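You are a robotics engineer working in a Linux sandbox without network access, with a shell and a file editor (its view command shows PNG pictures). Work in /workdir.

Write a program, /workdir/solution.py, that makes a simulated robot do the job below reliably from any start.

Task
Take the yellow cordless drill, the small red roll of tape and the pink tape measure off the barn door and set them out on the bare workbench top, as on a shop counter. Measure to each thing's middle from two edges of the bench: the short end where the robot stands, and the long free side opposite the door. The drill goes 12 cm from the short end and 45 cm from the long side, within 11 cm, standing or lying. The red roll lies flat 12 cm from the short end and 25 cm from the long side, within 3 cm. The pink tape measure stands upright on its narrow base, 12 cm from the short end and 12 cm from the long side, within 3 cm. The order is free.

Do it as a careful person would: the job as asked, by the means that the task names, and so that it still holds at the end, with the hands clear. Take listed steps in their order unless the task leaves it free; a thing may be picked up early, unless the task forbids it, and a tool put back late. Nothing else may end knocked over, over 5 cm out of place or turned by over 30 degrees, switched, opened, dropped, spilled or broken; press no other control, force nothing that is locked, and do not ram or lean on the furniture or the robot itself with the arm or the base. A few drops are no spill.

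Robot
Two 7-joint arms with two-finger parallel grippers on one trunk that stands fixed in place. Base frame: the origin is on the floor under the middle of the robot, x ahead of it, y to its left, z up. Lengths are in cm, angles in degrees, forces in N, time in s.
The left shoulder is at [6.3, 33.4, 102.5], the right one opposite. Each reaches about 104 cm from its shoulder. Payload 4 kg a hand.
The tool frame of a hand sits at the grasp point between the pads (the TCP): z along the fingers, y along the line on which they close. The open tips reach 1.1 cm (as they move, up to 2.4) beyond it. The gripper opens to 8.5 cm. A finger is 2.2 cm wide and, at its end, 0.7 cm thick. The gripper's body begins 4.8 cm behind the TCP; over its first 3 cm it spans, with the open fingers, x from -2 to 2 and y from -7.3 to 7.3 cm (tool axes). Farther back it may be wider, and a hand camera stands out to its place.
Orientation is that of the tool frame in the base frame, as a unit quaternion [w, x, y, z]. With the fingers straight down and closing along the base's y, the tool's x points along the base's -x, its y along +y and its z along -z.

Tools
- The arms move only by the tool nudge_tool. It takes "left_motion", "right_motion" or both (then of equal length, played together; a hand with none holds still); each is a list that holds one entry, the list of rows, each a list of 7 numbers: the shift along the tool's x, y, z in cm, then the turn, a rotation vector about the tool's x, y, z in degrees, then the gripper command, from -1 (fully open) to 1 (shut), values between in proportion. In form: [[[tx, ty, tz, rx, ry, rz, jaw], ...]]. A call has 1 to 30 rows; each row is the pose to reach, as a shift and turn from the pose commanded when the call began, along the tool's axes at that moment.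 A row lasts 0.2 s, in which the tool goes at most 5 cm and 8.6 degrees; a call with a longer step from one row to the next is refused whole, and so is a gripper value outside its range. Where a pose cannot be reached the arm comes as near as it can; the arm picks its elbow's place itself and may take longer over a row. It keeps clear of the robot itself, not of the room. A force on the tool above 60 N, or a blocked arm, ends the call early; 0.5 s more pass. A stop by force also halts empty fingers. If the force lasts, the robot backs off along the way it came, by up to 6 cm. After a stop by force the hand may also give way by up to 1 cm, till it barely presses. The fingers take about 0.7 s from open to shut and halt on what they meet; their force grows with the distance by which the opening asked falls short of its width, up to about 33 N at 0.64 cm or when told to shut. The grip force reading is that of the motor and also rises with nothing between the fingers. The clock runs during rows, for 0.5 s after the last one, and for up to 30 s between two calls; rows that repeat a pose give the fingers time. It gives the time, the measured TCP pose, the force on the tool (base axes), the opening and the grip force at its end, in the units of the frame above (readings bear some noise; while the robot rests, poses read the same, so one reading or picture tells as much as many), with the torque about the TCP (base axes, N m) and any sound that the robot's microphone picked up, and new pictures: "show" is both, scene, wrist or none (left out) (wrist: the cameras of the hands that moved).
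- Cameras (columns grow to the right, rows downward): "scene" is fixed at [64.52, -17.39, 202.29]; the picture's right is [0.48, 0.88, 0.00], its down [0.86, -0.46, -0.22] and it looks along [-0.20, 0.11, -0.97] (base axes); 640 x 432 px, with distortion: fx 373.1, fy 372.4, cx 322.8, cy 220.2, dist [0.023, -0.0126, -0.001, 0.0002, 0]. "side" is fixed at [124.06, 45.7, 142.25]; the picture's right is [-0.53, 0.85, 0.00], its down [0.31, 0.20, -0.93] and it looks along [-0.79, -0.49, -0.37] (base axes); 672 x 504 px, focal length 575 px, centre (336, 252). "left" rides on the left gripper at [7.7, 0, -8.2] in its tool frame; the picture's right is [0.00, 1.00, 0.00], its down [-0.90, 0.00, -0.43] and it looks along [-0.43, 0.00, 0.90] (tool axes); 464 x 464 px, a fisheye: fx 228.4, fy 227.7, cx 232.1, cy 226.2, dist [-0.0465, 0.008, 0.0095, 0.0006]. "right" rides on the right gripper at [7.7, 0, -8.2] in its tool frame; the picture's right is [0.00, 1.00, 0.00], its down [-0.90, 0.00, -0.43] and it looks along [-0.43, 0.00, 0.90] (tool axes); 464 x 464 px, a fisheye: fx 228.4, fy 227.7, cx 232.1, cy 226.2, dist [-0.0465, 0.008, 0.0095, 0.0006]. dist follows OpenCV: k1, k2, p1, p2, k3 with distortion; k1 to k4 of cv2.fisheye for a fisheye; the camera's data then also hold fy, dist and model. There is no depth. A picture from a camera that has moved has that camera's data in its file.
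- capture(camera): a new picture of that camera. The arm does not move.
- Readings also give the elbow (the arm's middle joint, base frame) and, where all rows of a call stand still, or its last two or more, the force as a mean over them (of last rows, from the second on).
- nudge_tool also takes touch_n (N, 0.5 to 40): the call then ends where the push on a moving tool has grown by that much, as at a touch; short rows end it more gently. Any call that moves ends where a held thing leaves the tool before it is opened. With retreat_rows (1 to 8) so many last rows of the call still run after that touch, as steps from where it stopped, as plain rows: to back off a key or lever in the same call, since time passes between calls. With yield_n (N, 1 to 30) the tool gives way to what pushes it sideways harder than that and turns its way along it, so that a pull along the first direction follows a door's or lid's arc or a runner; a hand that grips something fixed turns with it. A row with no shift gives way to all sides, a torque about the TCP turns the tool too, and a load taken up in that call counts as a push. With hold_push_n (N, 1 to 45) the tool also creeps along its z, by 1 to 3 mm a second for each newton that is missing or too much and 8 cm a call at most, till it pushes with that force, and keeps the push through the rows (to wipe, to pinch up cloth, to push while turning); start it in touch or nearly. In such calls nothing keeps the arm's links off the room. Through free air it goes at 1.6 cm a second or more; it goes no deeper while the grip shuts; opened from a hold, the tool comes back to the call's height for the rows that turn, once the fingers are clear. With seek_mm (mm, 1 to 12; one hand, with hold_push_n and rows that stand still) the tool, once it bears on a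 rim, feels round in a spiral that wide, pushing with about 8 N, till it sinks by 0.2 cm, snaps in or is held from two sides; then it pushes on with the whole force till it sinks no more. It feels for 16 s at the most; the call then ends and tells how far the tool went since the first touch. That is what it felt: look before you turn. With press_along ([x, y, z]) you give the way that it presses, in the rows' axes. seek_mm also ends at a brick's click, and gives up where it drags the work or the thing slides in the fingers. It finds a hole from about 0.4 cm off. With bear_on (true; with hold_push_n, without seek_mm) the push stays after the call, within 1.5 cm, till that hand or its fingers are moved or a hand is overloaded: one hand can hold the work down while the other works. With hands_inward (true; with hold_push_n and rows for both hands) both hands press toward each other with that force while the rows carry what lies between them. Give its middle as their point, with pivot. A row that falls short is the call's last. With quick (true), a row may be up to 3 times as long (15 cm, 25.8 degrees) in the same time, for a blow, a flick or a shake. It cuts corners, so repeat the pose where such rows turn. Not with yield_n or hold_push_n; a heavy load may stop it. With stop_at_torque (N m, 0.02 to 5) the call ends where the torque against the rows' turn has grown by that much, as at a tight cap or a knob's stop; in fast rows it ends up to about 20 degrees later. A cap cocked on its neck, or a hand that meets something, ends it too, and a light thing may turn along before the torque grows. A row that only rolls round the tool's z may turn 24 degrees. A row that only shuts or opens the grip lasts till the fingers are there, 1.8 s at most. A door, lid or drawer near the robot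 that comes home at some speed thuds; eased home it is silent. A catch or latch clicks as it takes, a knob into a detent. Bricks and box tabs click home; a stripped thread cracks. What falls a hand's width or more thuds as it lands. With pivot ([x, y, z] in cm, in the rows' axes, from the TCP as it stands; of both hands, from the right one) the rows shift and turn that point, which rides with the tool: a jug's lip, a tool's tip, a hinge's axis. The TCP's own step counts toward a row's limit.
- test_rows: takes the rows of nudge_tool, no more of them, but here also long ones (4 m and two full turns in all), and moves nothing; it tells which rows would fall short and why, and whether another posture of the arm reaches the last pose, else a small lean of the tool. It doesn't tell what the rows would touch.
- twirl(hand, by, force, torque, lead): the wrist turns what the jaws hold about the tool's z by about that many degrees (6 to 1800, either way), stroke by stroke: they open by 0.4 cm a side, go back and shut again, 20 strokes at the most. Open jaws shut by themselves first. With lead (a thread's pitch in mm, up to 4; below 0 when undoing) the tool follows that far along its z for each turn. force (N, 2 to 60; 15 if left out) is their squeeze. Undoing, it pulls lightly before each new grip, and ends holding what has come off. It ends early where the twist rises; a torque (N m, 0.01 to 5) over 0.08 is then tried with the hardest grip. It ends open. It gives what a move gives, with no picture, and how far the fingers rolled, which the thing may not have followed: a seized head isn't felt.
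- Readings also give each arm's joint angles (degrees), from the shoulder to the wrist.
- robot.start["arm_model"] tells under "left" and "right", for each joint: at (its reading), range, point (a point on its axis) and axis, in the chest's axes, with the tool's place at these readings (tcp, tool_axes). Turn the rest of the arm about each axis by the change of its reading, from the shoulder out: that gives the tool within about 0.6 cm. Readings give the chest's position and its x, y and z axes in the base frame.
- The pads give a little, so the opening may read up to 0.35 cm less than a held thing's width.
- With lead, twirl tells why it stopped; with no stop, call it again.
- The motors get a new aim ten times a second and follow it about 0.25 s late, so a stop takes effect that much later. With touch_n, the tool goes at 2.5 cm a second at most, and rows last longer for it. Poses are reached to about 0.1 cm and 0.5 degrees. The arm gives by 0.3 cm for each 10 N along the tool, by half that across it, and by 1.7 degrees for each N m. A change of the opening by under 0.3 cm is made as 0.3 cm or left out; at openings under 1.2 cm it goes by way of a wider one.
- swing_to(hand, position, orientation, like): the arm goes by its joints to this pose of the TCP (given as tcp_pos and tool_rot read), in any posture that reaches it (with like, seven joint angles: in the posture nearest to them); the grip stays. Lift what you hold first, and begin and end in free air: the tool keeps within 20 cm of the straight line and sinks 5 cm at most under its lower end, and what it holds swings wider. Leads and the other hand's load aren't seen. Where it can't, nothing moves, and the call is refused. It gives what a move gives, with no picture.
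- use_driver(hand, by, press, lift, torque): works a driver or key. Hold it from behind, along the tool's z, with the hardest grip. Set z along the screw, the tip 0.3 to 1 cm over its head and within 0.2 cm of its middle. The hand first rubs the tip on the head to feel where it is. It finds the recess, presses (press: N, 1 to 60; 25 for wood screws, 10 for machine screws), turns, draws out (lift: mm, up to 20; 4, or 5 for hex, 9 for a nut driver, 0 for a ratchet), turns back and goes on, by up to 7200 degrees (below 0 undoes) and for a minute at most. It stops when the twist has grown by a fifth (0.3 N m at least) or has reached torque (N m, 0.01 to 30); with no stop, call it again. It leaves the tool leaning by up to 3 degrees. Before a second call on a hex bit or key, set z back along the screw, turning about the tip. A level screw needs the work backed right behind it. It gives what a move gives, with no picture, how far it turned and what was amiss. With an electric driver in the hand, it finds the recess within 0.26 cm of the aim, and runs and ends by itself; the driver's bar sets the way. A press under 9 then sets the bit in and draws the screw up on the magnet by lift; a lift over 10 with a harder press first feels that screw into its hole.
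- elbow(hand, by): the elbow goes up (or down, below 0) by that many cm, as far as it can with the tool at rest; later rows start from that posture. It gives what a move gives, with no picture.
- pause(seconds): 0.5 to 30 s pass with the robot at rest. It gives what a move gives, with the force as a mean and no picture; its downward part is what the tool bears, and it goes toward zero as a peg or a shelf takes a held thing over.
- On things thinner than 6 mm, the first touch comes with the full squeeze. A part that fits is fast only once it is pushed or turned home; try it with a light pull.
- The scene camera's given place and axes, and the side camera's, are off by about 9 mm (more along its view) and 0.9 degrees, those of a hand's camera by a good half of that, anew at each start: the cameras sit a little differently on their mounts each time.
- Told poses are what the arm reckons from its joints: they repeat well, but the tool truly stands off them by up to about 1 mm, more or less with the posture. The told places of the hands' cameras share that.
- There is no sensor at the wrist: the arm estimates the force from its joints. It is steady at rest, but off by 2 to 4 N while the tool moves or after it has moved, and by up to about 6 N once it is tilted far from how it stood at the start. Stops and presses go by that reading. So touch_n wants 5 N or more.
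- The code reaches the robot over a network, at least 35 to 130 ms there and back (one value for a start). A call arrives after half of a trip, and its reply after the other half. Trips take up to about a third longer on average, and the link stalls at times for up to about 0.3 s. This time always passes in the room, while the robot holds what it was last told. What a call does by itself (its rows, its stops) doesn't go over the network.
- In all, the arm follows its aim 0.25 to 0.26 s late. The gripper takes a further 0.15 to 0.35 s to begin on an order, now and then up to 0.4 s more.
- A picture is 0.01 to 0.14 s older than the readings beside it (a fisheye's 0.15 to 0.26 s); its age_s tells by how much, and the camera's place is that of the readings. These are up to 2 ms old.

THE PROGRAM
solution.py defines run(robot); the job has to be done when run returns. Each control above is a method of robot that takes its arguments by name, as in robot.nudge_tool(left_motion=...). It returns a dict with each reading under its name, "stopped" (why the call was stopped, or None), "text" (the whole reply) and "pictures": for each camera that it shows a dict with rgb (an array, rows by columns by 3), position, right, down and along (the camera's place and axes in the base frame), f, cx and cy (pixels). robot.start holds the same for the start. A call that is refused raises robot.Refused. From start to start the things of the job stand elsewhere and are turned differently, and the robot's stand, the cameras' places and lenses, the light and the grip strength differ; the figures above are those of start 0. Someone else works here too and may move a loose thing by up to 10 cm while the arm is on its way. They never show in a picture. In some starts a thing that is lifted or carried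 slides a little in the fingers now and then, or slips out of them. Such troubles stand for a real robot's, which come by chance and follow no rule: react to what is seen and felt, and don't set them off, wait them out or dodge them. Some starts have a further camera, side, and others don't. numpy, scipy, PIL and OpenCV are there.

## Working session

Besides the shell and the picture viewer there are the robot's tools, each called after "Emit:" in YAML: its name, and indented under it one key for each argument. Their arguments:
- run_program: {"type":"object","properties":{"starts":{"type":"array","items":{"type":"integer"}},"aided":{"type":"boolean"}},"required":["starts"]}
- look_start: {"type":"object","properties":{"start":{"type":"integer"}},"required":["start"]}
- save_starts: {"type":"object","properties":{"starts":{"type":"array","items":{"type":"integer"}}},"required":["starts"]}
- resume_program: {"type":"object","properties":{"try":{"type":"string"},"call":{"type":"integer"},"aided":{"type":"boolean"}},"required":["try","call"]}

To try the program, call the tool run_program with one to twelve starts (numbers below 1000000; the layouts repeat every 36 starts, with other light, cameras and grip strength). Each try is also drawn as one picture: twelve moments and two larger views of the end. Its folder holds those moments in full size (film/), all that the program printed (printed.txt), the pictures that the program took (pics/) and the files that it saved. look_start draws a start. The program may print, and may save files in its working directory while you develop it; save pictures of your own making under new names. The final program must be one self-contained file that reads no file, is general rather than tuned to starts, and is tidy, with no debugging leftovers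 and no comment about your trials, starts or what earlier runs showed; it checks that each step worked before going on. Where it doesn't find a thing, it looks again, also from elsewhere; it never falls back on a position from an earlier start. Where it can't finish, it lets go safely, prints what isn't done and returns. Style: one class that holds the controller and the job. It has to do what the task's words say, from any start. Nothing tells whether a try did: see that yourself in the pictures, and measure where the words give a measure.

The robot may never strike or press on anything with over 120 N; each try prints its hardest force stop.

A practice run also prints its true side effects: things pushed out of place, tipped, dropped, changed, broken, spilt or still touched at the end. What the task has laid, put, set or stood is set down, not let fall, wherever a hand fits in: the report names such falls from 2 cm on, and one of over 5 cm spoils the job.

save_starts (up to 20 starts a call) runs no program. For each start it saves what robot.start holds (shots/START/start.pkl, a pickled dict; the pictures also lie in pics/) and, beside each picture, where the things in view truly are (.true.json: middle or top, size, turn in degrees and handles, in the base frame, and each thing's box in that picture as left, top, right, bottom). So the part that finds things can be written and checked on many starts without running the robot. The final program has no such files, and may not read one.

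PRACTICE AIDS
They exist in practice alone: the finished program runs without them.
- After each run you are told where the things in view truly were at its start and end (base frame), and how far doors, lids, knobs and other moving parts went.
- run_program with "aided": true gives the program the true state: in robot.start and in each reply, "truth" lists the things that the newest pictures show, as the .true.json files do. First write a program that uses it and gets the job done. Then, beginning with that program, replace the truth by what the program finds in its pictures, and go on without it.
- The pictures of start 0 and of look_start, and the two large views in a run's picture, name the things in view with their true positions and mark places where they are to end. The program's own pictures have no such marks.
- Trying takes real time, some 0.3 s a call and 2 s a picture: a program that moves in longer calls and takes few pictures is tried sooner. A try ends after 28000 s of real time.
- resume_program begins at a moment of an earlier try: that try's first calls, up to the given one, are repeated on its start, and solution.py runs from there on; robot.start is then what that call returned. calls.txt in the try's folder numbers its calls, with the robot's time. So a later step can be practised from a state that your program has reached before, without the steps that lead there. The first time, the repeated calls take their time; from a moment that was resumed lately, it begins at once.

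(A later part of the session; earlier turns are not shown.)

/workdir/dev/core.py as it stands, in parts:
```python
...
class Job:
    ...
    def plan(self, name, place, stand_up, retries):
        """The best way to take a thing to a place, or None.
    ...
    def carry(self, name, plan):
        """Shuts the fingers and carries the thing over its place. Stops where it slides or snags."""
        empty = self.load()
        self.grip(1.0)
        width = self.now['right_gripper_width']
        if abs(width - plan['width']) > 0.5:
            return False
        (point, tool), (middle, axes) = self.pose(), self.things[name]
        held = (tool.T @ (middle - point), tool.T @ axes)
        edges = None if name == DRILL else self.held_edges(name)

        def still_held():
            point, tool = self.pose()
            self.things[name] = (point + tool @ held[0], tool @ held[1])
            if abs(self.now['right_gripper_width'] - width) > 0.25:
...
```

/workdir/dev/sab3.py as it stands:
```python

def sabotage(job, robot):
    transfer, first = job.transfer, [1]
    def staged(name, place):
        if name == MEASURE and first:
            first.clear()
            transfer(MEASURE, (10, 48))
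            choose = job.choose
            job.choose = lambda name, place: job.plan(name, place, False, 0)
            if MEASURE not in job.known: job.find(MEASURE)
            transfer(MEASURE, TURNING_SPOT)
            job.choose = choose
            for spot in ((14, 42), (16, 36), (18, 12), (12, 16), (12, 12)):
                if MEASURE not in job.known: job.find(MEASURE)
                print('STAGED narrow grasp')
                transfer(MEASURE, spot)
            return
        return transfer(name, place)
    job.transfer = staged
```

Emit:
run_program:
  starts: [27,47]
  aided: true

```text
start 27: the program ran to its end; ended at 894 s after 550 calls; force stops 0; side effects: none; picture: runs/021_start27/film.png
truly, at the start (base frame, cm): cordless drill middle [39.7, -34.1, 105.4], turned 112.0 degrees; insulating tape middle [69.0, -30.0, 91.3], turned -42.0 degrees; tape measure middle [81.0, -28.7, 93.9], turned 90.0 degrees; drill gear slider middle [39.4, -34.3, 116.2], slid to 0.0 (shut 0.0, open 1.2); drill clutch collar middle [46.5, -31.4, 112.6], turned to 0.0 degrees (shut 0.0, open 240.0); drill direction switch middle [40.0, -33.5, 108.9], slid to 0.5 (shut -0.5, open 0.5); drill chuck middle [50.0, -30.0, 112.6], turned to -0.0 degrees (shut 0.0, open 360.0); chuck sleeve middle [50.2, -29.9, 112.6], turned to 0.0 degrees (shut 0.0, open 180.0); drill trigger middle [41.4, -33.5, 106.7], slid to -0.0 (shut 0.0, open 0.9); 35 mm Forstner bit middle [54.2, -28.3, 112.6], turned 112.0 degrees; black battery pack release key middle [44.7, -32.1, 95.3], turned to -0.0 degrees (shut 0.0, open 9.0); black battery pack middle [40.5, -33.8, 93.0], turned 112.0 degrees
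truly, at the end (base frame, cm): cordless drill middle [65.6, -5.2, 101.0], turned 115.0 degrees; workbench top top [149.0, 10.5, 86.0], turned 90.0 degrees; insulating tape middle [65.6, 15.1, 86.9], turned -6.0 degrees; tape measure middle [69.9, 4.0, 89.5], turned 24.0 degrees; drill gear slider middle [65.2, -5.3, 111.8], slid to 0.0 (shut 0.0, open 1.2); drill direction switch middle [65.8, -4.5, 104.5], slid to 0.5 (shut -0.5, open 0.5); drill clutch collar middle [72.2, -2.1, 108.2], turned to 0.0 degrees (shut 0.0, open 240.0); drill trigger middle [67.1, -4.4, 102.3], slid to -0.0 (shut 0.0, open 0.9); drill chuck middle [75.6, -0.5, 108.2], turned to 0.0 degrees (shut 0.0, open 360.0); chuck sleeve middle [75.8, -0.4, 108.2], turned to 0.0 degrees (shut 0.0, open 180.0); 35 mm Forstner bit middle [79.7, 1.4, 108.2], turned 115.0 degrees; black battery pack release key middle [70.5, -2.9, 90.9], turned to -0.0 degrees (shut 0.0, open 9.0); black battery pack middle [66.3, -4.8, 88.6], turned 115.0 degrees
truly, parts that move: drill gear slider slides from 0 (shut) to 12 (open) mm: 0 at the start, 0 to 0 on the way, 0 at the end; drill clutch collar turns from 0 (shut) to 240 (open) degrees: 0 at the start, 0 to 0 on the way, 0 at the end; drill direction switch slides from -5 (shut) to 5 (open) mm: 5 at the start, 5 to 5 on the way, 5 at the end; drill chuck turns from 0 (shut) to 360 (open) degrees: -0 at the start, -0 to -0 on the way, 0 at the end; chuck sleeve turns from 0 (shut) to 180 (open) degrees: 0 at the start, 0 to 0 on the way, 0 at the end; drill trigger slides from 0 (shut) to 9 (open) mm: -0 at the start, -0 to -0 on the way, -0 at the end; black battery pack release key turns from 0 (shut) to 9 (open) degrees: -0 at the start, -0 to -0 on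 the way, -0 at the end
missing ['tape measure'] t 894.0

start 47: the program ran to its end; ended at 579 s after 381 calls; force stops 0; side effects: none; picture: runs/021_start47/film.png
truly, at the start (base frame, cm): cordless drill middle [30.1, -34.3, 105.4], turned 112.0 degrees; workbench top top [139.0, 10.5, 86.0], turned 90.0 degrees; insulating tape middle [53.9, -26.5, 91.3], turned 150.0 degrees; tape measure middle [82.7, -29.5, 93.9], turned 90.0 degrees; drill chuck middle [40.4, -30.1, 112.6], turned to -0.0 degrees (shut 0.0, open 360.0); chuck sleeve middle [40.5, -30.0, 112.6], turned to 0.0 degrees (shut 0.0, open 180.0); drill clutch collar middle [36.9, -31.5, 112.6], turned to 0.0 degrees (shut 0.0, open 240.0); drill gear slider middle [29.8, -34.4, 116.2], slid to 0.0 (shut 0.0, open 1.2); 35 mm Forstner bit middle [44.5, -28.4, 112.6], turned 112.0 degrees; drill direction switch middle [30.4, -33.6, 108.9], slid to 0.5 (shut -0.5, open 0.5); drill trigger middle [31.8, -33.6, 106.7], slid to -0.0 (shut 0.0, open 0.9); black battery pack release key middle [35.1, -32.2, 95.3], turned to -0.0 degrees (shut 0.0, open 9.0); black battery pack middle [30.9, -33.9, 93.0], turned 112.0 degrees; hex bolt middle [71.2, 11.8, 88.8], turned 107.0 degrees
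truly, at the end (base frame, cm): cordless drill middle [55.2, -5.6, 101.0], turned 120.0 degrees; workbench top top [139.0, 10.5, 86.0], turned 90.0 degrees; insulating tape middle [56.0, 14.6, 86.9], turned 178.0 degrees; tape measure middle [55.8, 27.8, 89.5], turned 50.0 degrees; drill gear slider middle [54.9, -5.8, 111.8], slid to 0.0 (shut 0.0, open 1.2); drill clutch collar middle [61.5, -2.0, 108.2], turned to 0.0 degrees (shut 0.0, open 240.0); drill direction switch middle [55.3, -5.0, 104.5], slid to 0.5 (shut -0.5, open 0.5); drill chuck middle [64.8, -0.2, 108.2], turned to 0.0 degrees (shut 0.0, open 360.0); chuck sleeve middle [65.0, -0.1, 108.2], turned to 0.0 degrees (shut 0.0, open 180.0); drill trigger middle [56.7, -4.8, 102.3], slid to -0.0 (shut 0.0, open 0.9); 35 mm Forstner bit middle [68.7, 2.0, 108.2], turned 120.0 degrees; black battery pack release key middle [59.9, -3.0, 90.9], turned to -0.0 degrees (shut 0.0, open 9.0); black battery pack middle [55.9, -5.2, 88.6], turned 120.0 degrees
truly, parts that move: drill chuck turns from 0 (shut) to 360 (open) degrees: -0 at the start, -0 to -0 on the way, 0 at the end; chuck sleeve turns from 0 (shut) to 180 (open) degrees: 0 at the start, 0 to 0 on the way, 0 at the end; drill clutch collar turns from 0 (shut) to 240 (open) degrees: 0 at the start, 0 to 0 on the way, 0 at the end; drill gear slider slides from 0 (shut) to 12 (open) mm: 0 at the start, 0 to 0 on the way, 0 at the end; drill direction switch slides from -5 (shut) to 5 (open) mm: 5 at the start, 5 to 5 on the way, 5 at the end; drill trigger slides from 0 (shut) to 9 (open) mm: -0 at the start, -0 to -0 on the way, -0 at the end; black battery pack release key turns from 0 (shut) to 9 (open) degrees: -0 at the start, -0 to -0 on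 the way, -0 at the end; hanger wheel turns from 0 (shut) to 360 (open) degrees: 0 at the start, 0 to 0 on the way, 0 at the end
missing [] t 579.3
```

```bash
cd /workdir && cp dev/final_v1.py solution.py; for d in runs/021_*; do echo $d; cat $d/log.txt | awk '/STAGED/{print} /<choose tape/{print} /^ *carry tape/{getline; print} /<carry tape/{print} /LOW/{print} /STOP/{print}' | sed -E 's/q=\[.*\]//' | cut -c1-200; done
```

```text
runs/021_start27
 <choose tape measure (10, 48) pic30 0.1s: {'cost': 1.5, 'place': [10, 48], 'yaw': -0.0, 'tilt': 20, 'point': [81.1, -28.5, 94.3], 'width': 7.6, 'pitch': 0.0, 'twist': 0} 
   #108 nudge t=186.8 uvz=[27.37 68.53 94.29] F=[-1.2, -0.5, 1.9] w=7.55   
 <carry tape measure pic38 0.2s: True uvz=[ 9.99 47.95 90.67] yaw=113.8 up=1.00 err=[-0.06 -0.16 -0.03] dyaw=-0.2 ttilt=0
   #134 nudge t=216.2 uvz=[10.01 47.74 89.94] F=[0.5, -0.6, 2.9] w=7.55   
 <carry tape measure pic46 0.2s: True uvz=[ 7.01 50.93 90.56] yaw=21.7 up=1.00 err=[-0.02 -0.29  0.06] dyaw=-0.3 ttilt=0
STAGED narrow grasp
 <choose tape measure (14, 42) pic48 0.1s: {'cost': 0.6, 'place': [14, 42], 'yaw': 21.8, 'tilt': 20, 'point': [61.0, -10.7, 89.9], 'width': 3.8, 'pitch': -0.3, 'twist': 0} 
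   #156 nudge t=248.3 uvz=[ 7.2  50.85 89.93] F=[1.4, -0.5, 1.8] w=4.11   
 <carry tape measure pic54 0.2s: True uvz=[14.03 41.97 90.56] yaw=27.5 up=1.00 err=[ 0.32 -0.05  0.06] dyaw=0.5 ttilt=1
STAGED narrow grasp
 <choose tape measure (16, 36) pic56 0.1s: {'cost': 0.5, 'place': [16, 36], 'yaw': 27.0, 'tilt': 20, 'point': [67.7, -2.0, 89.9], 'width': 3.8, 'pitch': 0.4, 'twist': 0} 
   #178 nudge t=273.8 uvz=[13.95 42.11 89.94] F=[0.8, 0.8, 3.6] w=4.08   
 <carry tape measure pic62 0.1s: True uvz=[16.01 35.98 90.56] yaw=30.4 up=1.00 err=[ 0.28 -0.07  0.05] dyaw=0.4 ttilt=1
STAGED narrow grasp
 <choose tape measure (18, 12) pic64 0.1s: {'cost': 40.1, 'place': [18, 12], 'yaw': 29.8, 'tilt': 40, 'point': [69.7, 3.9, 89.9], 'width': 3.8, 'pitch': -0.2, 'twist': 0} 
   #200 nudge t=301.8 uvz=[15.85 36.08 89.9 ] F=[0.2, 0.2, 3.1] w=4.45   
 <carry tape measure pic67 0.0s: False uvz=[15.89 36.12 89.52] yaw=29.8 up=1.00 err=[ 0.11 -0.13  0.02] dyaw=-0.2 ttilt=0
STAGED narrow grasp
 <choose tape measure (12, 16) pic70 0.1s: {'cost': 20.1, 'place': [12, 16], 'yaw': 30.4, 'tilt': 30, 'point': [69.7, 4.0, 89.9], 'width': 3.8, 'pitch': 0.0, 'twist': 0} 
   #219 nudge t=331.3 uvz=[15.92 36.09 89.87] F=[0.5, 0.0, 2.6] w=4.35   
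 <carry tape measure pic73 0.0s: False uvz=[15.95 36.1  89.5 ] yaw=29.2 up=1.00 err=[ 0.09 -0.09  0.  ] dyaw=-0.8 ttilt=0
STAGED narrow grasp
 <choose tape measure (12, 12) pic76 0.1s: {'cost': 40.1, 'place': [12, 12], 'yaw': 30.4, 'tilt': 40, 'point': [69.8, 4.0, 89.9], 'width': 3.8, 'pitch': 0.0, 'twist': 0} 
   #238 nudge t=360.9 uvz=[15.95 36.1  89.93] F=[0.5, 0.0, 4.1] w=4.49   
 <carry tape measure pic79 0.0s: False uvz=[15.9  36.13 89.5 ] yaw=28.7 up=1.00 err=[ 0.03 -0.09  0.  ] dyaw=-0.3 ttilt=0
 <choose tape measure (12, 12) pic82 0.1s: {'cost': 40.3, 'place': [12, 12], 'yaw': 29.9, 'tilt': 40, 'point': [69.8, 4.0, 89.9], 'width': 3.8, 'pitch': 0.0, 'twist': 0} 
   #257 nudge t=391.5 uvz=[15.89 36.18 89.87] F=[0.0, 1.8, 1.6] w=4.49   
 <carry tape measure pic85 0.0s: False uvz=[15.93 36.19 89.5 ] yaw=28.6 up=1.00 err=[ 0.03 -0.15  0.  ] dyaw=-0.4 ttilt=0
 <choose tape measure (12, 12) pic88 0.1s: {'cost': 40.4, 'place': [12, 12], 'yaw': 29.6, 'tilt': 40, 'point': [69.8, 4.0, 89.9], 'width': 3.8, 'pitch': 0.0, 'twist': 0} 
   #276 nudge t=422.2 uvz=[15.99 36.2  89.9 ] F=[0.9, 0.5, 4.8] w=4.49   
 <carry tape measure pic91 0.0s: False uvz=[15.95 36.19 89.5 ] yaw=28.7 up=1.00 err=[ 0.01 -0.03  0.  ] dyaw=-0.3 ttilt=0
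 <choose tape measure (12, 12) pic94 0.1s: {'cost': 50.4, 'place': [12, 12], 'yaw': 29.5, 'tilt': 45, 'point': [69.8, 3.9, 89.9], 'width': 3.8, 'pitch': 0.0, 'twist': 0} 
   #295 nudge t=453.2 uvz=[15.99 36.21 89.87] F=[-0.9, 0.8, 1.0] w=4.52   
 <carry tape measure pic97 0.0s: False uvz=[15.97 36.19 89.5 ] yaw=28.4 up=1.00 err=[ 0.03 -0.04  0.  ] dyaw=-0.6 ttilt=0
 <choose tape measure (12, 12) pic100 0.1s: {'cost': 40.7, 'place': [12, 12], 'yaw': 28.7, 'tilt': 40, 'point': [69.9, 3.9, 89.9], 'width': 3.8, 'pitch': 0.0, 'twist': 0} 
   #314 nudge t=484.9 uvz=[16.01 36.19 89.84] F=[0.0, 0.4, 1.9] w=4.49   
 <carry tape measure pic103 0.0s: False uvz=[16.01 36.21 89.5 ] yaw=27.9 up=1.00 err=[ 0.   -0.16  0.  ] dyaw=-0.1 ttilt=0
 <choose tape measure (12, 12) pic106 0.1s: {'cost': 40.4, 'place': [12, 12], 'yaw': 29.4, 'tilt': 40, 'point': [69.9, 4.0, 89.9], 'width': 3.8, 'pitch': 0.0, 'twist': 0} 
   #333 nudge t=515.7 uvz=[16.04 36.2  89.94] F=[-0.6, 0.3, 1.4] w=4.49   
 <carry tape measure pic109 0.0s: False uvz=[16.01 36.22 89.5 ] yaw=27.9 up=1.00 err=[ 0.05 -0.09  0.  ] dyaw=-0.1 ttilt=0
 <choose tape measure (12, 12) pic112 0.1s: {'cost': 40.7, 'place': [12, 12], 'yaw': 28.8, 'tilt': 40, 'point': [69.9, 3.9, 89.9], 'width': 3.8, 'pitch': 0.0, 'twist': 0} 
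   #352 nudge t=546.4 uvz=[16.09 36.21 89.84] F=[-0.7, 0.3, 0.9] w=4.52   
 <carry tape measure pic115 0.0s: False uvz=[16.07 36.22 89.5 ] yaw=27.7 up=1.00 err=[ 0.1  -0.11  0.  ] dyaw=-0.3 ttilt=0
 <choose tape measure (12, 12) pic118 0.1s: {'cost': 61.0, 'place': [12, 12], 'yaw': 27.8, 'tilt': 50, 'point': [69.9, 3.9, 89.9], 'width': 3.8, 'pitch': 0.0, 'twist': 0} 
   #371 nudge t=578.4 uvz=[16.06 36.2  89.88] F=[-0.2, -0.2, 1.4] w=4.56   
 <carry tape measure pic121 0.0s: False uvz=[16.06 36.22 89.5 ] yaw=26.9 up=1.00 err=[ 0.   -0.06  0.  ] dyaw=-0.1 ttilt=0
 <choose tape measure (12, 12) pic124 0.1s: {'cost': 41.2, 'place': [12, 12], 'yaw': 27.3, 'tilt': 40, 'point': [70.0, 3.9, 89.9], 'width': 3.8, 'pitch': 0.0, 'twist': 0} 
   #390 nudge t=610.7 uvz=[16.05 36.24 89.94] F=[0.1, 1.7, 2.5] w=4.39   
 <carry tape measure pic127 0.0s: False uvz=[16.09 36.22 89.5 ] yaw=26.9 up=1.00 err=[ 0.04 -0.07  0.  ] dyaw=-0.1 ttilt=0
 <choose tape measure (12, 12) pic130 0.1s: {'cost': 41.3, 'place': [12, 12], 'yaw': 27.0, 'tilt': 40, 'point': [70.0, 3.9, 89.9], 'width': 3.8, 'pitch': 0.0, 'twist': 0} 
   #409 nudge t=641.0 uvz=[16.17 36.19 89.92] F=[0.8, -0.2, 3.1] w=4.49   
 <carry tape measure pic133 0.0s: False uvz=[16.18 36.22 89.5 ] yaw=26.5 up=1.00 err=[ 0.1  -0.12  0.  ] dyaw=-0.5 ttilt=0
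 <choose tape measure (12, 12) pic136 0.1s: {'cost': 41.5, 'place': [12, 12], 'yaw': 26.7, 'tilt': 40, 'point': [70.0, 3.9, 89.9], 'width': 3.8, 'pitch': 0.0, 'twist': 0} 
   #428 nudge t=671.9 uvz=[16.15 36.22 89.89] F=[0.7, 1.2, 0.4] w=4.52   
 <carry tape measure pic139 0.0s: False uvz=[16.12 36.21 89.5 ] yaw=26.0 up=1.00 err=[ 0.07 -0.08  0.  ] dyaw=0.0 ttilt=0
 <choose tape measure (12, 12) pic142 0.1s: {'cost': 51.8, 'place': [12, 12], 'yaw': 25.9, 'tilt': 45, 'point': [70.0, 3.9, 89.9], 'width': 3.8, 'pitch': 0.0, 'twist': 0} 
   #447 nudge t=703.3 uvz=[16.11 36.24 89.91] F=[-1.8, 0.0, 1.4] w=4.49   
 <carry tape measure pic145 0.0s: False uvz=[16.08 36.26 89.5 ] yaw=25.0 up=1.00 err=[-0.08 -0.06  0.  ] dyaw=-1.0 ttilt=0
 <choose tape measure (12, 12) pic148 0.1s: {'cost': 61.9, 'place': [12, 12], 'yaw': 25.5, 'tilt': 50, 'point': [70.0, 3.8, 89.9], 'width': 3.8, 'pitch': 0.0, 'twist': 0} 
   #466 nudge t=736.9 uvz=[16.18 36.3  89.93] F=[1.0, 1.5, 3.0] w=4.56   
 <carry tape measure pic151 0.0s: False uvz=[16.17 36.22 89.5 ] yaw=24.7 up=1.00 err=[ 0.15 -0.02  0.  ] dyaw=-0.3 ttilt=1
 <choose tape measure (12, 12) pic154 0.1s: {'cost': 42.3, 'place': [12, 12], 'yaw': 24.7, 'tilt': 40, 'point': [70.0, 3.9, 89.9], 'width': 3.8, 'pitch': 0.0, 'twist': 0} 
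   #485 nudge t=769.3 uvz=[16.15 36.26 89.87] F=[0.2, 1.6, 1.9] w=4.45   
 <carry tape measure pic157 0.0s: False uvz=[16.16 36.23 89.5 ] yaw=24.3 up=1.00 err=[ 0.   -0.07  0.  ] dyaw=-0.7 ttilt=0
 <choose tape measure (12, 12) pic160 0.1s: {'cost': 42.4, 'place': [12, 12], 'yaw': 24.3, 'tilt': 40, 'point': [70.1, 3.9, 89.9], 'width': 3.8, 'pitch': 0.0, 'twist': 0} 
   #504 nudge t=799.8 uvz=[16.16 36.22 89.92] F=[1.3, 1.4, 2.0] w=4.45   
 <carry tape measure pic163 0.0s: False uvz=[16.21 36.22 89.5 ] yaw=24.3 up=1.00 err=[ 0.05 -0.09  0.  ] dyaw=0.3 ttilt=0
runs/021_start47
  <held_edges roll of tape pic32 0.0s: 0.49 LOW uvz=[12.48 49.21 87.97] yaw=109.5 up=1.00 err=[ 0.11 -0.52  0.97] dyaw=-52.5 ttilt=0
   #104 nudge t=184.9 uvz=[12.32 49.31 89.43] F=[1.3, 0.6, 0.9] w=6.0  STOP stopped in row 4 (right hand): the force on the tool changed by as much as was asked; the commanded pose now lies on the row
 <choose tape measure (10, 48) pic45 0.1s: {'cost': 30.4, 'place': [10, 48], 'yaw': 2.8, 'tilt': 35, 'point': [92.3, -27.8, 94.3], 'width': 7.6, 'pitch': 0.0, 'twist': 0} 
   #155 nudge t=263.9 uvz=[48.46 67.28 94.28] F=[1.6, -1.0, 0.4] w=7.56   
 <carry tape measure pic50 0.1s: False uvz=[23.93 67.56 95.14] yaw=94.3 up=1.00 err=[-0.15  2.06  1.24] dyaw=2.3 ttilt=0
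   #161 nudge t=271.4 uvz=[23.8  67.54 95.53] F=[2.5, -0.3, 2.3] w=7.24  STOP stopped in row 5 (right hand): the force on the tool changed by as much as was asked; the commanded pose now lies on the r
   #180 nudge t=300.2 uvz=[26.03 67.26 94.31] F=[0.8, -1.4, -0.2] w=7.56   
  <held_edges tape measure pic60 0.0s: 0.45 LOW uvz=[ 8.62 51.35 90.68] yaw=30.7 up=1.00 err=[-0.09 -0.13  0.58] dyaw=-0.3 ttilt=1
 <carry tape measure pic60 0.1s: False uvz=[ 8.62 51.35 90.68] yaw=30.7 up=1.00 err=[-0.09 -0.13  0.58] dyaw=-0.3 ttilt=1
   #189 nudge t=309.3 uvz=[ 8.66 51.24 90.5 ] F=[1.3, -0.9, -1.1] w=7.56  STOP stopped in row 5 (right hand): the force on the tool changed by as much as was asked; the commanded pose now lies on the 
STAGED narrow grasp
 <choose tape measure (14, 42) pic63 0.0s: {'cost': 2.9, 'place': [14, 42], 'yaw': 32.2, 'tilt': 20, 'point': [52.6, -11.9, 89.9], 'width': 3.8, 'pitch': 0.0, 'twist': 0} 
   #208 nudge t=344.8 uvz=[ 8.87 51.49 89.97] F=[0.7, 1.2, 3.4] w=4.04   
 <carry tape measure pic69 0.2s: True uvz=[14.01 42.   90.55] yaw=31.4 up=1.00 err=[-0.02 -0.01  0.05] dyaw=0.4 ttilt=1
STAGED narrow grasp
 <choose tape measure (16, 36) pic71 0.0s: {'cost': 0.3, 'place': [16, 36], 'yaw': 30.3, 'tilt': 20, 'point': [58.0, -2.7, 89.9], 'width': 3.8, 'pitch': 0.1, 'twist': 0} 
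   #230 nudge t=370.5 uvz=[14.33 42.22 89.96] F=[1.2, 1.3, 3.8] w=4.04   
 <carry tape measure pic77 0.2s: True uvz=[15.97 35.99 90.58] yaw=34.5 up=1.00 err=[-0.   -0.13  0.07] dyaw=-0.5 ttilt=1
STAGED narrow grasp
 <choose tape measure (18, 12) pic79 0.1s: {'cost': 20.0, 'place': [18, 12], 'yaw': 34.1, 'tilt': 30, 'point': [59.9, 3.3, 90.0], 'width': 3.8, 'pitch': -0.2, 'twist': 0} 
   #252 nudge t=396.1 uvz=[16.11 36.29 90.07] F=[1.4, 1.2, 1.8] w=4.12   
 <carry tape measure pic87 0.2s: True uvz=[18.04 11.94 90.66] yaw=47.6 up=1.00 err=[-0.13 -0.1  -0.04] dyaw=-0.4 ttilt=1
STAGED narrow grasp
 <choose tape measure (12, 16) pic89 0.1s: {'cost': 20.1, 'place': [12, 16], 'yaw': 47.7, 'tilt': 30, 'point': [62.1, 27.4, 90.0], 'width': 3.8, 'pitch': -0.0, 'twist': 0} 
   #278 nudge t=427.1 uvz=[18.32 12.18 90.01] F=[2.7, 1.9, 2.8] w=4.12   
 <carry tape measure pic96 0.2s: True uvz=[11.94 16.03 92.42] yaw=49.2 up=1.00 err=[-0.19 -0.    0.12] dyaw=0.2 ttilt=0
STAGED narrow grasp
 <choose tape measure (12, 12) pic98 0.0s: {'cost': 0.2, 'place': [12, 12], 'yaw': 49.0, 'tilt': 20, 'point': [56.1, 23.4, 90.0], 'width': 3.8, 'pitch': -0.1, 'twist': 0} 
   #302 nudge t=455.9 uvz=[12.37 16.01 90.1 ] F=[1.1, 2.0, 2.6] w=3.96   
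 <carry tape measure pic105 0.2s: True uvz=[11.97 11.92 90.75] yaw=51.2 up=1.00 err=[-0.1  -0.09  0.04] dyaw=0.2 ttilt=1
   #333 nudge t=505.5 uvz=[ -3.83  69.52 114.17] F=[1.4, 0.3, -18.3] w=6.8  STOP stopped in row 15 (right hand): the force on the tool changed by as much as was asked; the commanded pose now lies on t
   #337 nudge t=511.8 uvz=[ -2.49  69.27 113.89] F=[1.5, 0.1, -15.2] w=6.8  STOP stopped in row 9 (right hand): the force on the tool changed by as much as was asked; the commanded pose now lies on th
   #366 nudge t=564.2 uvz=[ 13.13  44.22 109.69] F=[0.7, 0.2, -12.1] w=6.8  STOP stopped in row 5 (right hand): the force on the tool changed by as much as was asked; the commanded pose now lies on th
```

```bash
cd /workdir && python3 - <<'E'
p='dev/core.py'
s=open(p).read()
a="        if abs(width - plan['width']) > 0.5:\n"
assert s.count(a)==1
s=s.replace(a,"        if not -0.5 < width - plan['width'] < 1.2:    # a belt clip adds to the width of a case\n")
open(p,'w').write(s)
E
cat dev/sab.py; cat dev/sab2.py
```

```text
def sabotage(job, robot):
    """Practice only: lays the tape measure down, stands the roll on edge, loosens the grip on the drill over the step."""
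    rng = np.random.default_rng(int(abs(sum(robot.start['right_tcp_pos'])) * 100))
    choose, move, used = job.choose, job.move, set()
    def bad_choose(name, place):
        plan = choose(name, place)
        if name == DRILL or name in used: return plan
        used.add(name)
        spot = (12, 48); line = job.route(name, spot, 20); line = line[np.linspace(0, len(line) - 1, 20).astype(int)]
        heights = job.terrain(1, without=name)
        options = [dict(cost=0, place=spot, yaw=y, tilt=t, point=p, width=w, pitch=pi, twist=tw) for y, t, p, w in job.grasps(name)
                   for pi in ((42, -42) if name == MEASURE else (82,)) for tw in (-60, -30, 0, 30, 60) if w > 5 and t + pi > -35]
        for k in rng.permutation(len(options)):
            if job.feasible(name, options[k], line, heights):
                print('SABOTAGE', name, options[k]); return options[k]
        return plan
    def bad_move(way, **kw):
        if kw.get('touch_n') == 12 and 'slip' not in used and job.uv(way[-1][0])[1] < 55 < job.uv(way[0][0])[1]:
            used.add('slip'); v = rng.choice(SLIP_V)
            k = int(np.argmin([abs(job.uv(p)[1] - v) for p, _ in way]))
            if move(way[:k + 1], **kw):
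                print('SABOTAGE drill loosened at', v)
                job.robot.nudge_tool(right_motion=[[[0, 0, 0, 0, 0, 0, -0.66]] + [[0, 0, 0, 0, 0, 0, 1]]])
                job.now = job.robot.nudge_tool(right_motion=[[[0, 0, 0, 0, 0, 0, 1]] * 2])
            return False
        return move(way, **kw)
    job.choose, job.move = bad_choose, bad_move
SLIP_V = (59, 57, 54)

def sabotage(job, robot):
    """Practice only: first takes a far tape measure farther away."""
    choose, used = job.choose, set()
    def bad_choose(name, place):
        if name == MEASURE and name not in used:
            used.add(name)
            u, v = job.uv(job.things[name][0]); su, sv = job.uv(job.shoulder['right'])
            if u - su > 84:
                for far in (99, 98, 97, 96):
                    plan = job.plan(name, (su + np.sqrt(far ** 2 - (sv - 67) ** 2), 67), True, 0)
                    if plan:
                        print('SABOTAGE', plan); return plan
        return choose(name, place)
    job.choose = bad_choose
```

```bash
cd /workdir && cat dev/core.py dev/sab3.py dev/tail.py > solution.py; cat > dev/tm.sh <<'E'
#!/bin/bash
for d in "$@"; do echo "== $d"; awk '/SABOTAGE|STAGED/{print substr($0,1,40)} /<choose (tape|roll)/{c=$0; sub(/.*pic[0-9]+ /,"",c); gsub(/'"'"'/,"",c); sub(/cost: [0-9.]+, /,"",c); sub(/point: \[[^]]*\], /,"",c); if (c ~ /None/) print "  NO PLAN"} /^ *carry (tape|roll)/{getline; w=$0; sub(/.* w=/,"w=",w); sub(/ q=.*/,"",w); print "  " c, w} /<carry (tape|roll)/{print "     ->", substr($0,index($0,": ")+2,60)} /<recognise (tape|roll)/{r=$0} /<find (tape|roll)/{x=$0; sub(/.*s: /,"",x); sub(/err=.*dyaw/,"dyaw",x); print "   find", x} /Traceback|Stopped early|Not done/{print}' $d/log.txt | cut -c1-150; done
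E
chmod +x dev/tm.sh
```

```text
(no output)
```

Emit:
run_program:
  starts: [27]
  aided: true

```text
start 27: the program ran to its end; ended at 448 s after 300 calls; force stops 0; side effects: none; picture: runs/022_start27/film.png
truly, at the start (base frame, cm): cordless drill middle [39.7, -34.1, 105.4], turned 112.0 degrees; insulating tape middle [69.0, -30.0, 91.3], turned -42.0 degrees; tape measure middle [81.0, -28.7, 93.9], turned 90.0 degrees; drill gear slider middle [39.4, -34.3, 116.2], slid to 0.0 (shut 0.0, open 1.2); drill clutch collar middle [46.5, -31.4, 112.6], turned to 0.0 degrees (shut 0.0, open 240.0); drill direction switch middle [40.0, -33.5, 108.9], slid to 0.5 (shut -0.5, open 0.5); drill chuck middle [50.0, -30.0, 112.6], turned to -0.0 degrees (shut 0.0, open 360.0); chuck sleeve middle [50.2, -29.9, 112.6], turned to 0.0 degrees (shut 0.0, open 180.0); drill trigger middle [41.4, -33.5, 106.7], slid to -0.0 (shut 0.0, open 0.9); 35 mm Forstner bit middle [54.2, -28.3, 112.6], turned 112.0 degrees; black battery pack release key middle [44.7, -32.1, 95.3], turned to -0.0 degrees (shut 0.0, open 9.0); black battery pack middle [40.5, -33.8, 93.0], turned 112.0 degrees
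truly, at the end (base frame, cm): cordless drill middle [65.8, -5.1, 101.0], turned 115.0 degrees; workbench top top [149.0, 10.5, 86.0], turned 90.0 degrees; insulating tape middle [65.8, 15.1, 86.9], turned -6.0 degrees; tape measure middle [65.7, 28.2, 89.5], turned 47.0 degrees; drill gear slider middle [65.4, -5.3, 111.8], slid to 0.0 (shut 0.0, open 1.2); drill direction switch middle [66.0, -4.5, 104.5], slid to 0.5 (shut -0.5, open 0.5); drill clutch collar middle [72.4, -2.1, 108.2], turned to 0.0 degrees (shut 0.0, open 240.0); drill trigger middle [67.3, -4.4, 102.3], slid to -0.0 (shut 0.0, open 0.9); drill chuck middle [75.8, -0.4, 108.2], turned to 0.0 degrees (shut 0.0, open 360.0); chuck sleeve middle [76.0, -0.4, 108.2], turned to 0.0 degrees (shut 0.0, open 180.0); 35 mm Forstner bit middle [79.9, 1.4, 108.2], turned 115.0 degrees; black battery pack release key middle [70.7, -2.8, 90.9], turned to -0.0 degrees (shut 0.0, open 9.0); black battery pack middle [66.5, -4.8, 88.6], turned 115.0 degrees
truly, parts that move: drill gear slider slides from 0 (shut) to 12 (open) mm: 0 at the start, 0 to 0 on the way, 0 at the end; drill clutch collar turns from 0 (shut) to 240 (open) degrees: 0 at the start, 0 to 0 on the way, 0 at the end; drill direction switch slides from -5 (shut) to 5 (open) mm: 5 at the start, 5 to 5 on the way, 5 at the end; drill chuck turns from 0 (shut) to 360 (open) degrees: -0 at the start, -0 to -0 on the way, 0 at the end; chuck sleeve turns from 0 (shut) to 180 (open) degrees: 0 at the start, 0 to 0 on the way, 0 at the end; drill trigger slides from 0 (shut) to 9 (open) mm: -0 at the start, -0 to -0 on the way, -0 at the end; black battery pack release key turns from 0 (shut) to 9 (open) degrees: -0 at the start, -0 to -0 on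 the way, -0 at the end
missing [] t 448.1
```

```bash
cd /workdir && dev/tm.sh runs/022_*; sed 's/job.choose, job.move = bad_choose, bad_move/job.choose = bad_choose/' dev/sab.py > dev/sab4.py; cat dev/core.py dev/sab4.py dev/tail.py > solution.py
```

```text
== runs/022_start27
   find True uvz=[15.3  69.98 91.35] yaw=-47.8 up=1.00 dyaw=-5.8 ttilt=0
   find True uvz=[27.37 68.55 93.9 ] yaw=90.0 up=1.00 dyaw=0.0 ttilt=0
  0.1s: {place: [12, 25], yaw: 3.2, tilt: 20, width: 6.1, pitch: 0.0, twist: 0}  w=5.98
     -> True uvz=[12.01 24.99 88.16] yaw=-12.1 up=1.00 err=[ 0.02 -0
  0.1s: {place: [10, 48], yaw: 0.0, tilt: 20, width: 7.6, pitch: 0.0, twist: 0}  w=7.55
     -> True uvz=[10.02 47.93 90.65] yaw=114.2 up=1.00 err=[ 0.09 -0
  0.1s: {place: [10, 48], yaw: 0.0, tilt: 20, width: 7.6, pitch: 0.0, twist: 0}  w=7.55
     -> True uvz=[ 7.05 51.08 90.55] yaw=22.7 up=1.00 err=[-0.01 -0.
STAGED narrow grasp
  0.1s: {place: [14, 42], yaw: 22.1, tilt: 20, width: 3.8, pitch: 0.0, twist: 0}  w=4.11
     -> True uvz=[14.03 41.95 90.63] yaw=26.8 up=1.00 err=[ 0.2  -0.
STAGED narrow grasp
  0.1s: {place: [16, 36], yaw: 26.8, tilt: 20, width: 3.8, pitch: -0.5, twist: 0}  w=4.08
     -> True uvz=[15.96 35.98 90.56] yaw=30.7 up=1.00 err=[ 0.27 -0.
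STAGED narrow grasp
  0.1s: {place: [18, 12], yaw: 30.2, tilt: 40, width: 3.8, pitch: 0.3, twist: 0}  w=4.39
     -> True uvz=[17.92 12.04 90.66] yaw=43.3 up=1.00 err=[ 0.06 -0.
STAGED narrow grasp
  0.1s: {place: [12, 16], yaw: 43.2, tilt: 40, width: 3.8, pitch: -0.1, twist: 0}  w=4.45
     -> True uvz=[12.01 16.12 92.51] yaw=44.4 up=1.00 err=[-0.01 -0.
STAGED narrow grasp
  0.1s: {place: [12, 12], yaw: 44.2, tilt: 35, width: 3.8, pitch: -0.4, twist: 0}  w=4.39
     -> True uvz=[12.04 11.99 90.59] yaw=45.9 up=1.00 err=[ 0.04 -0.
```

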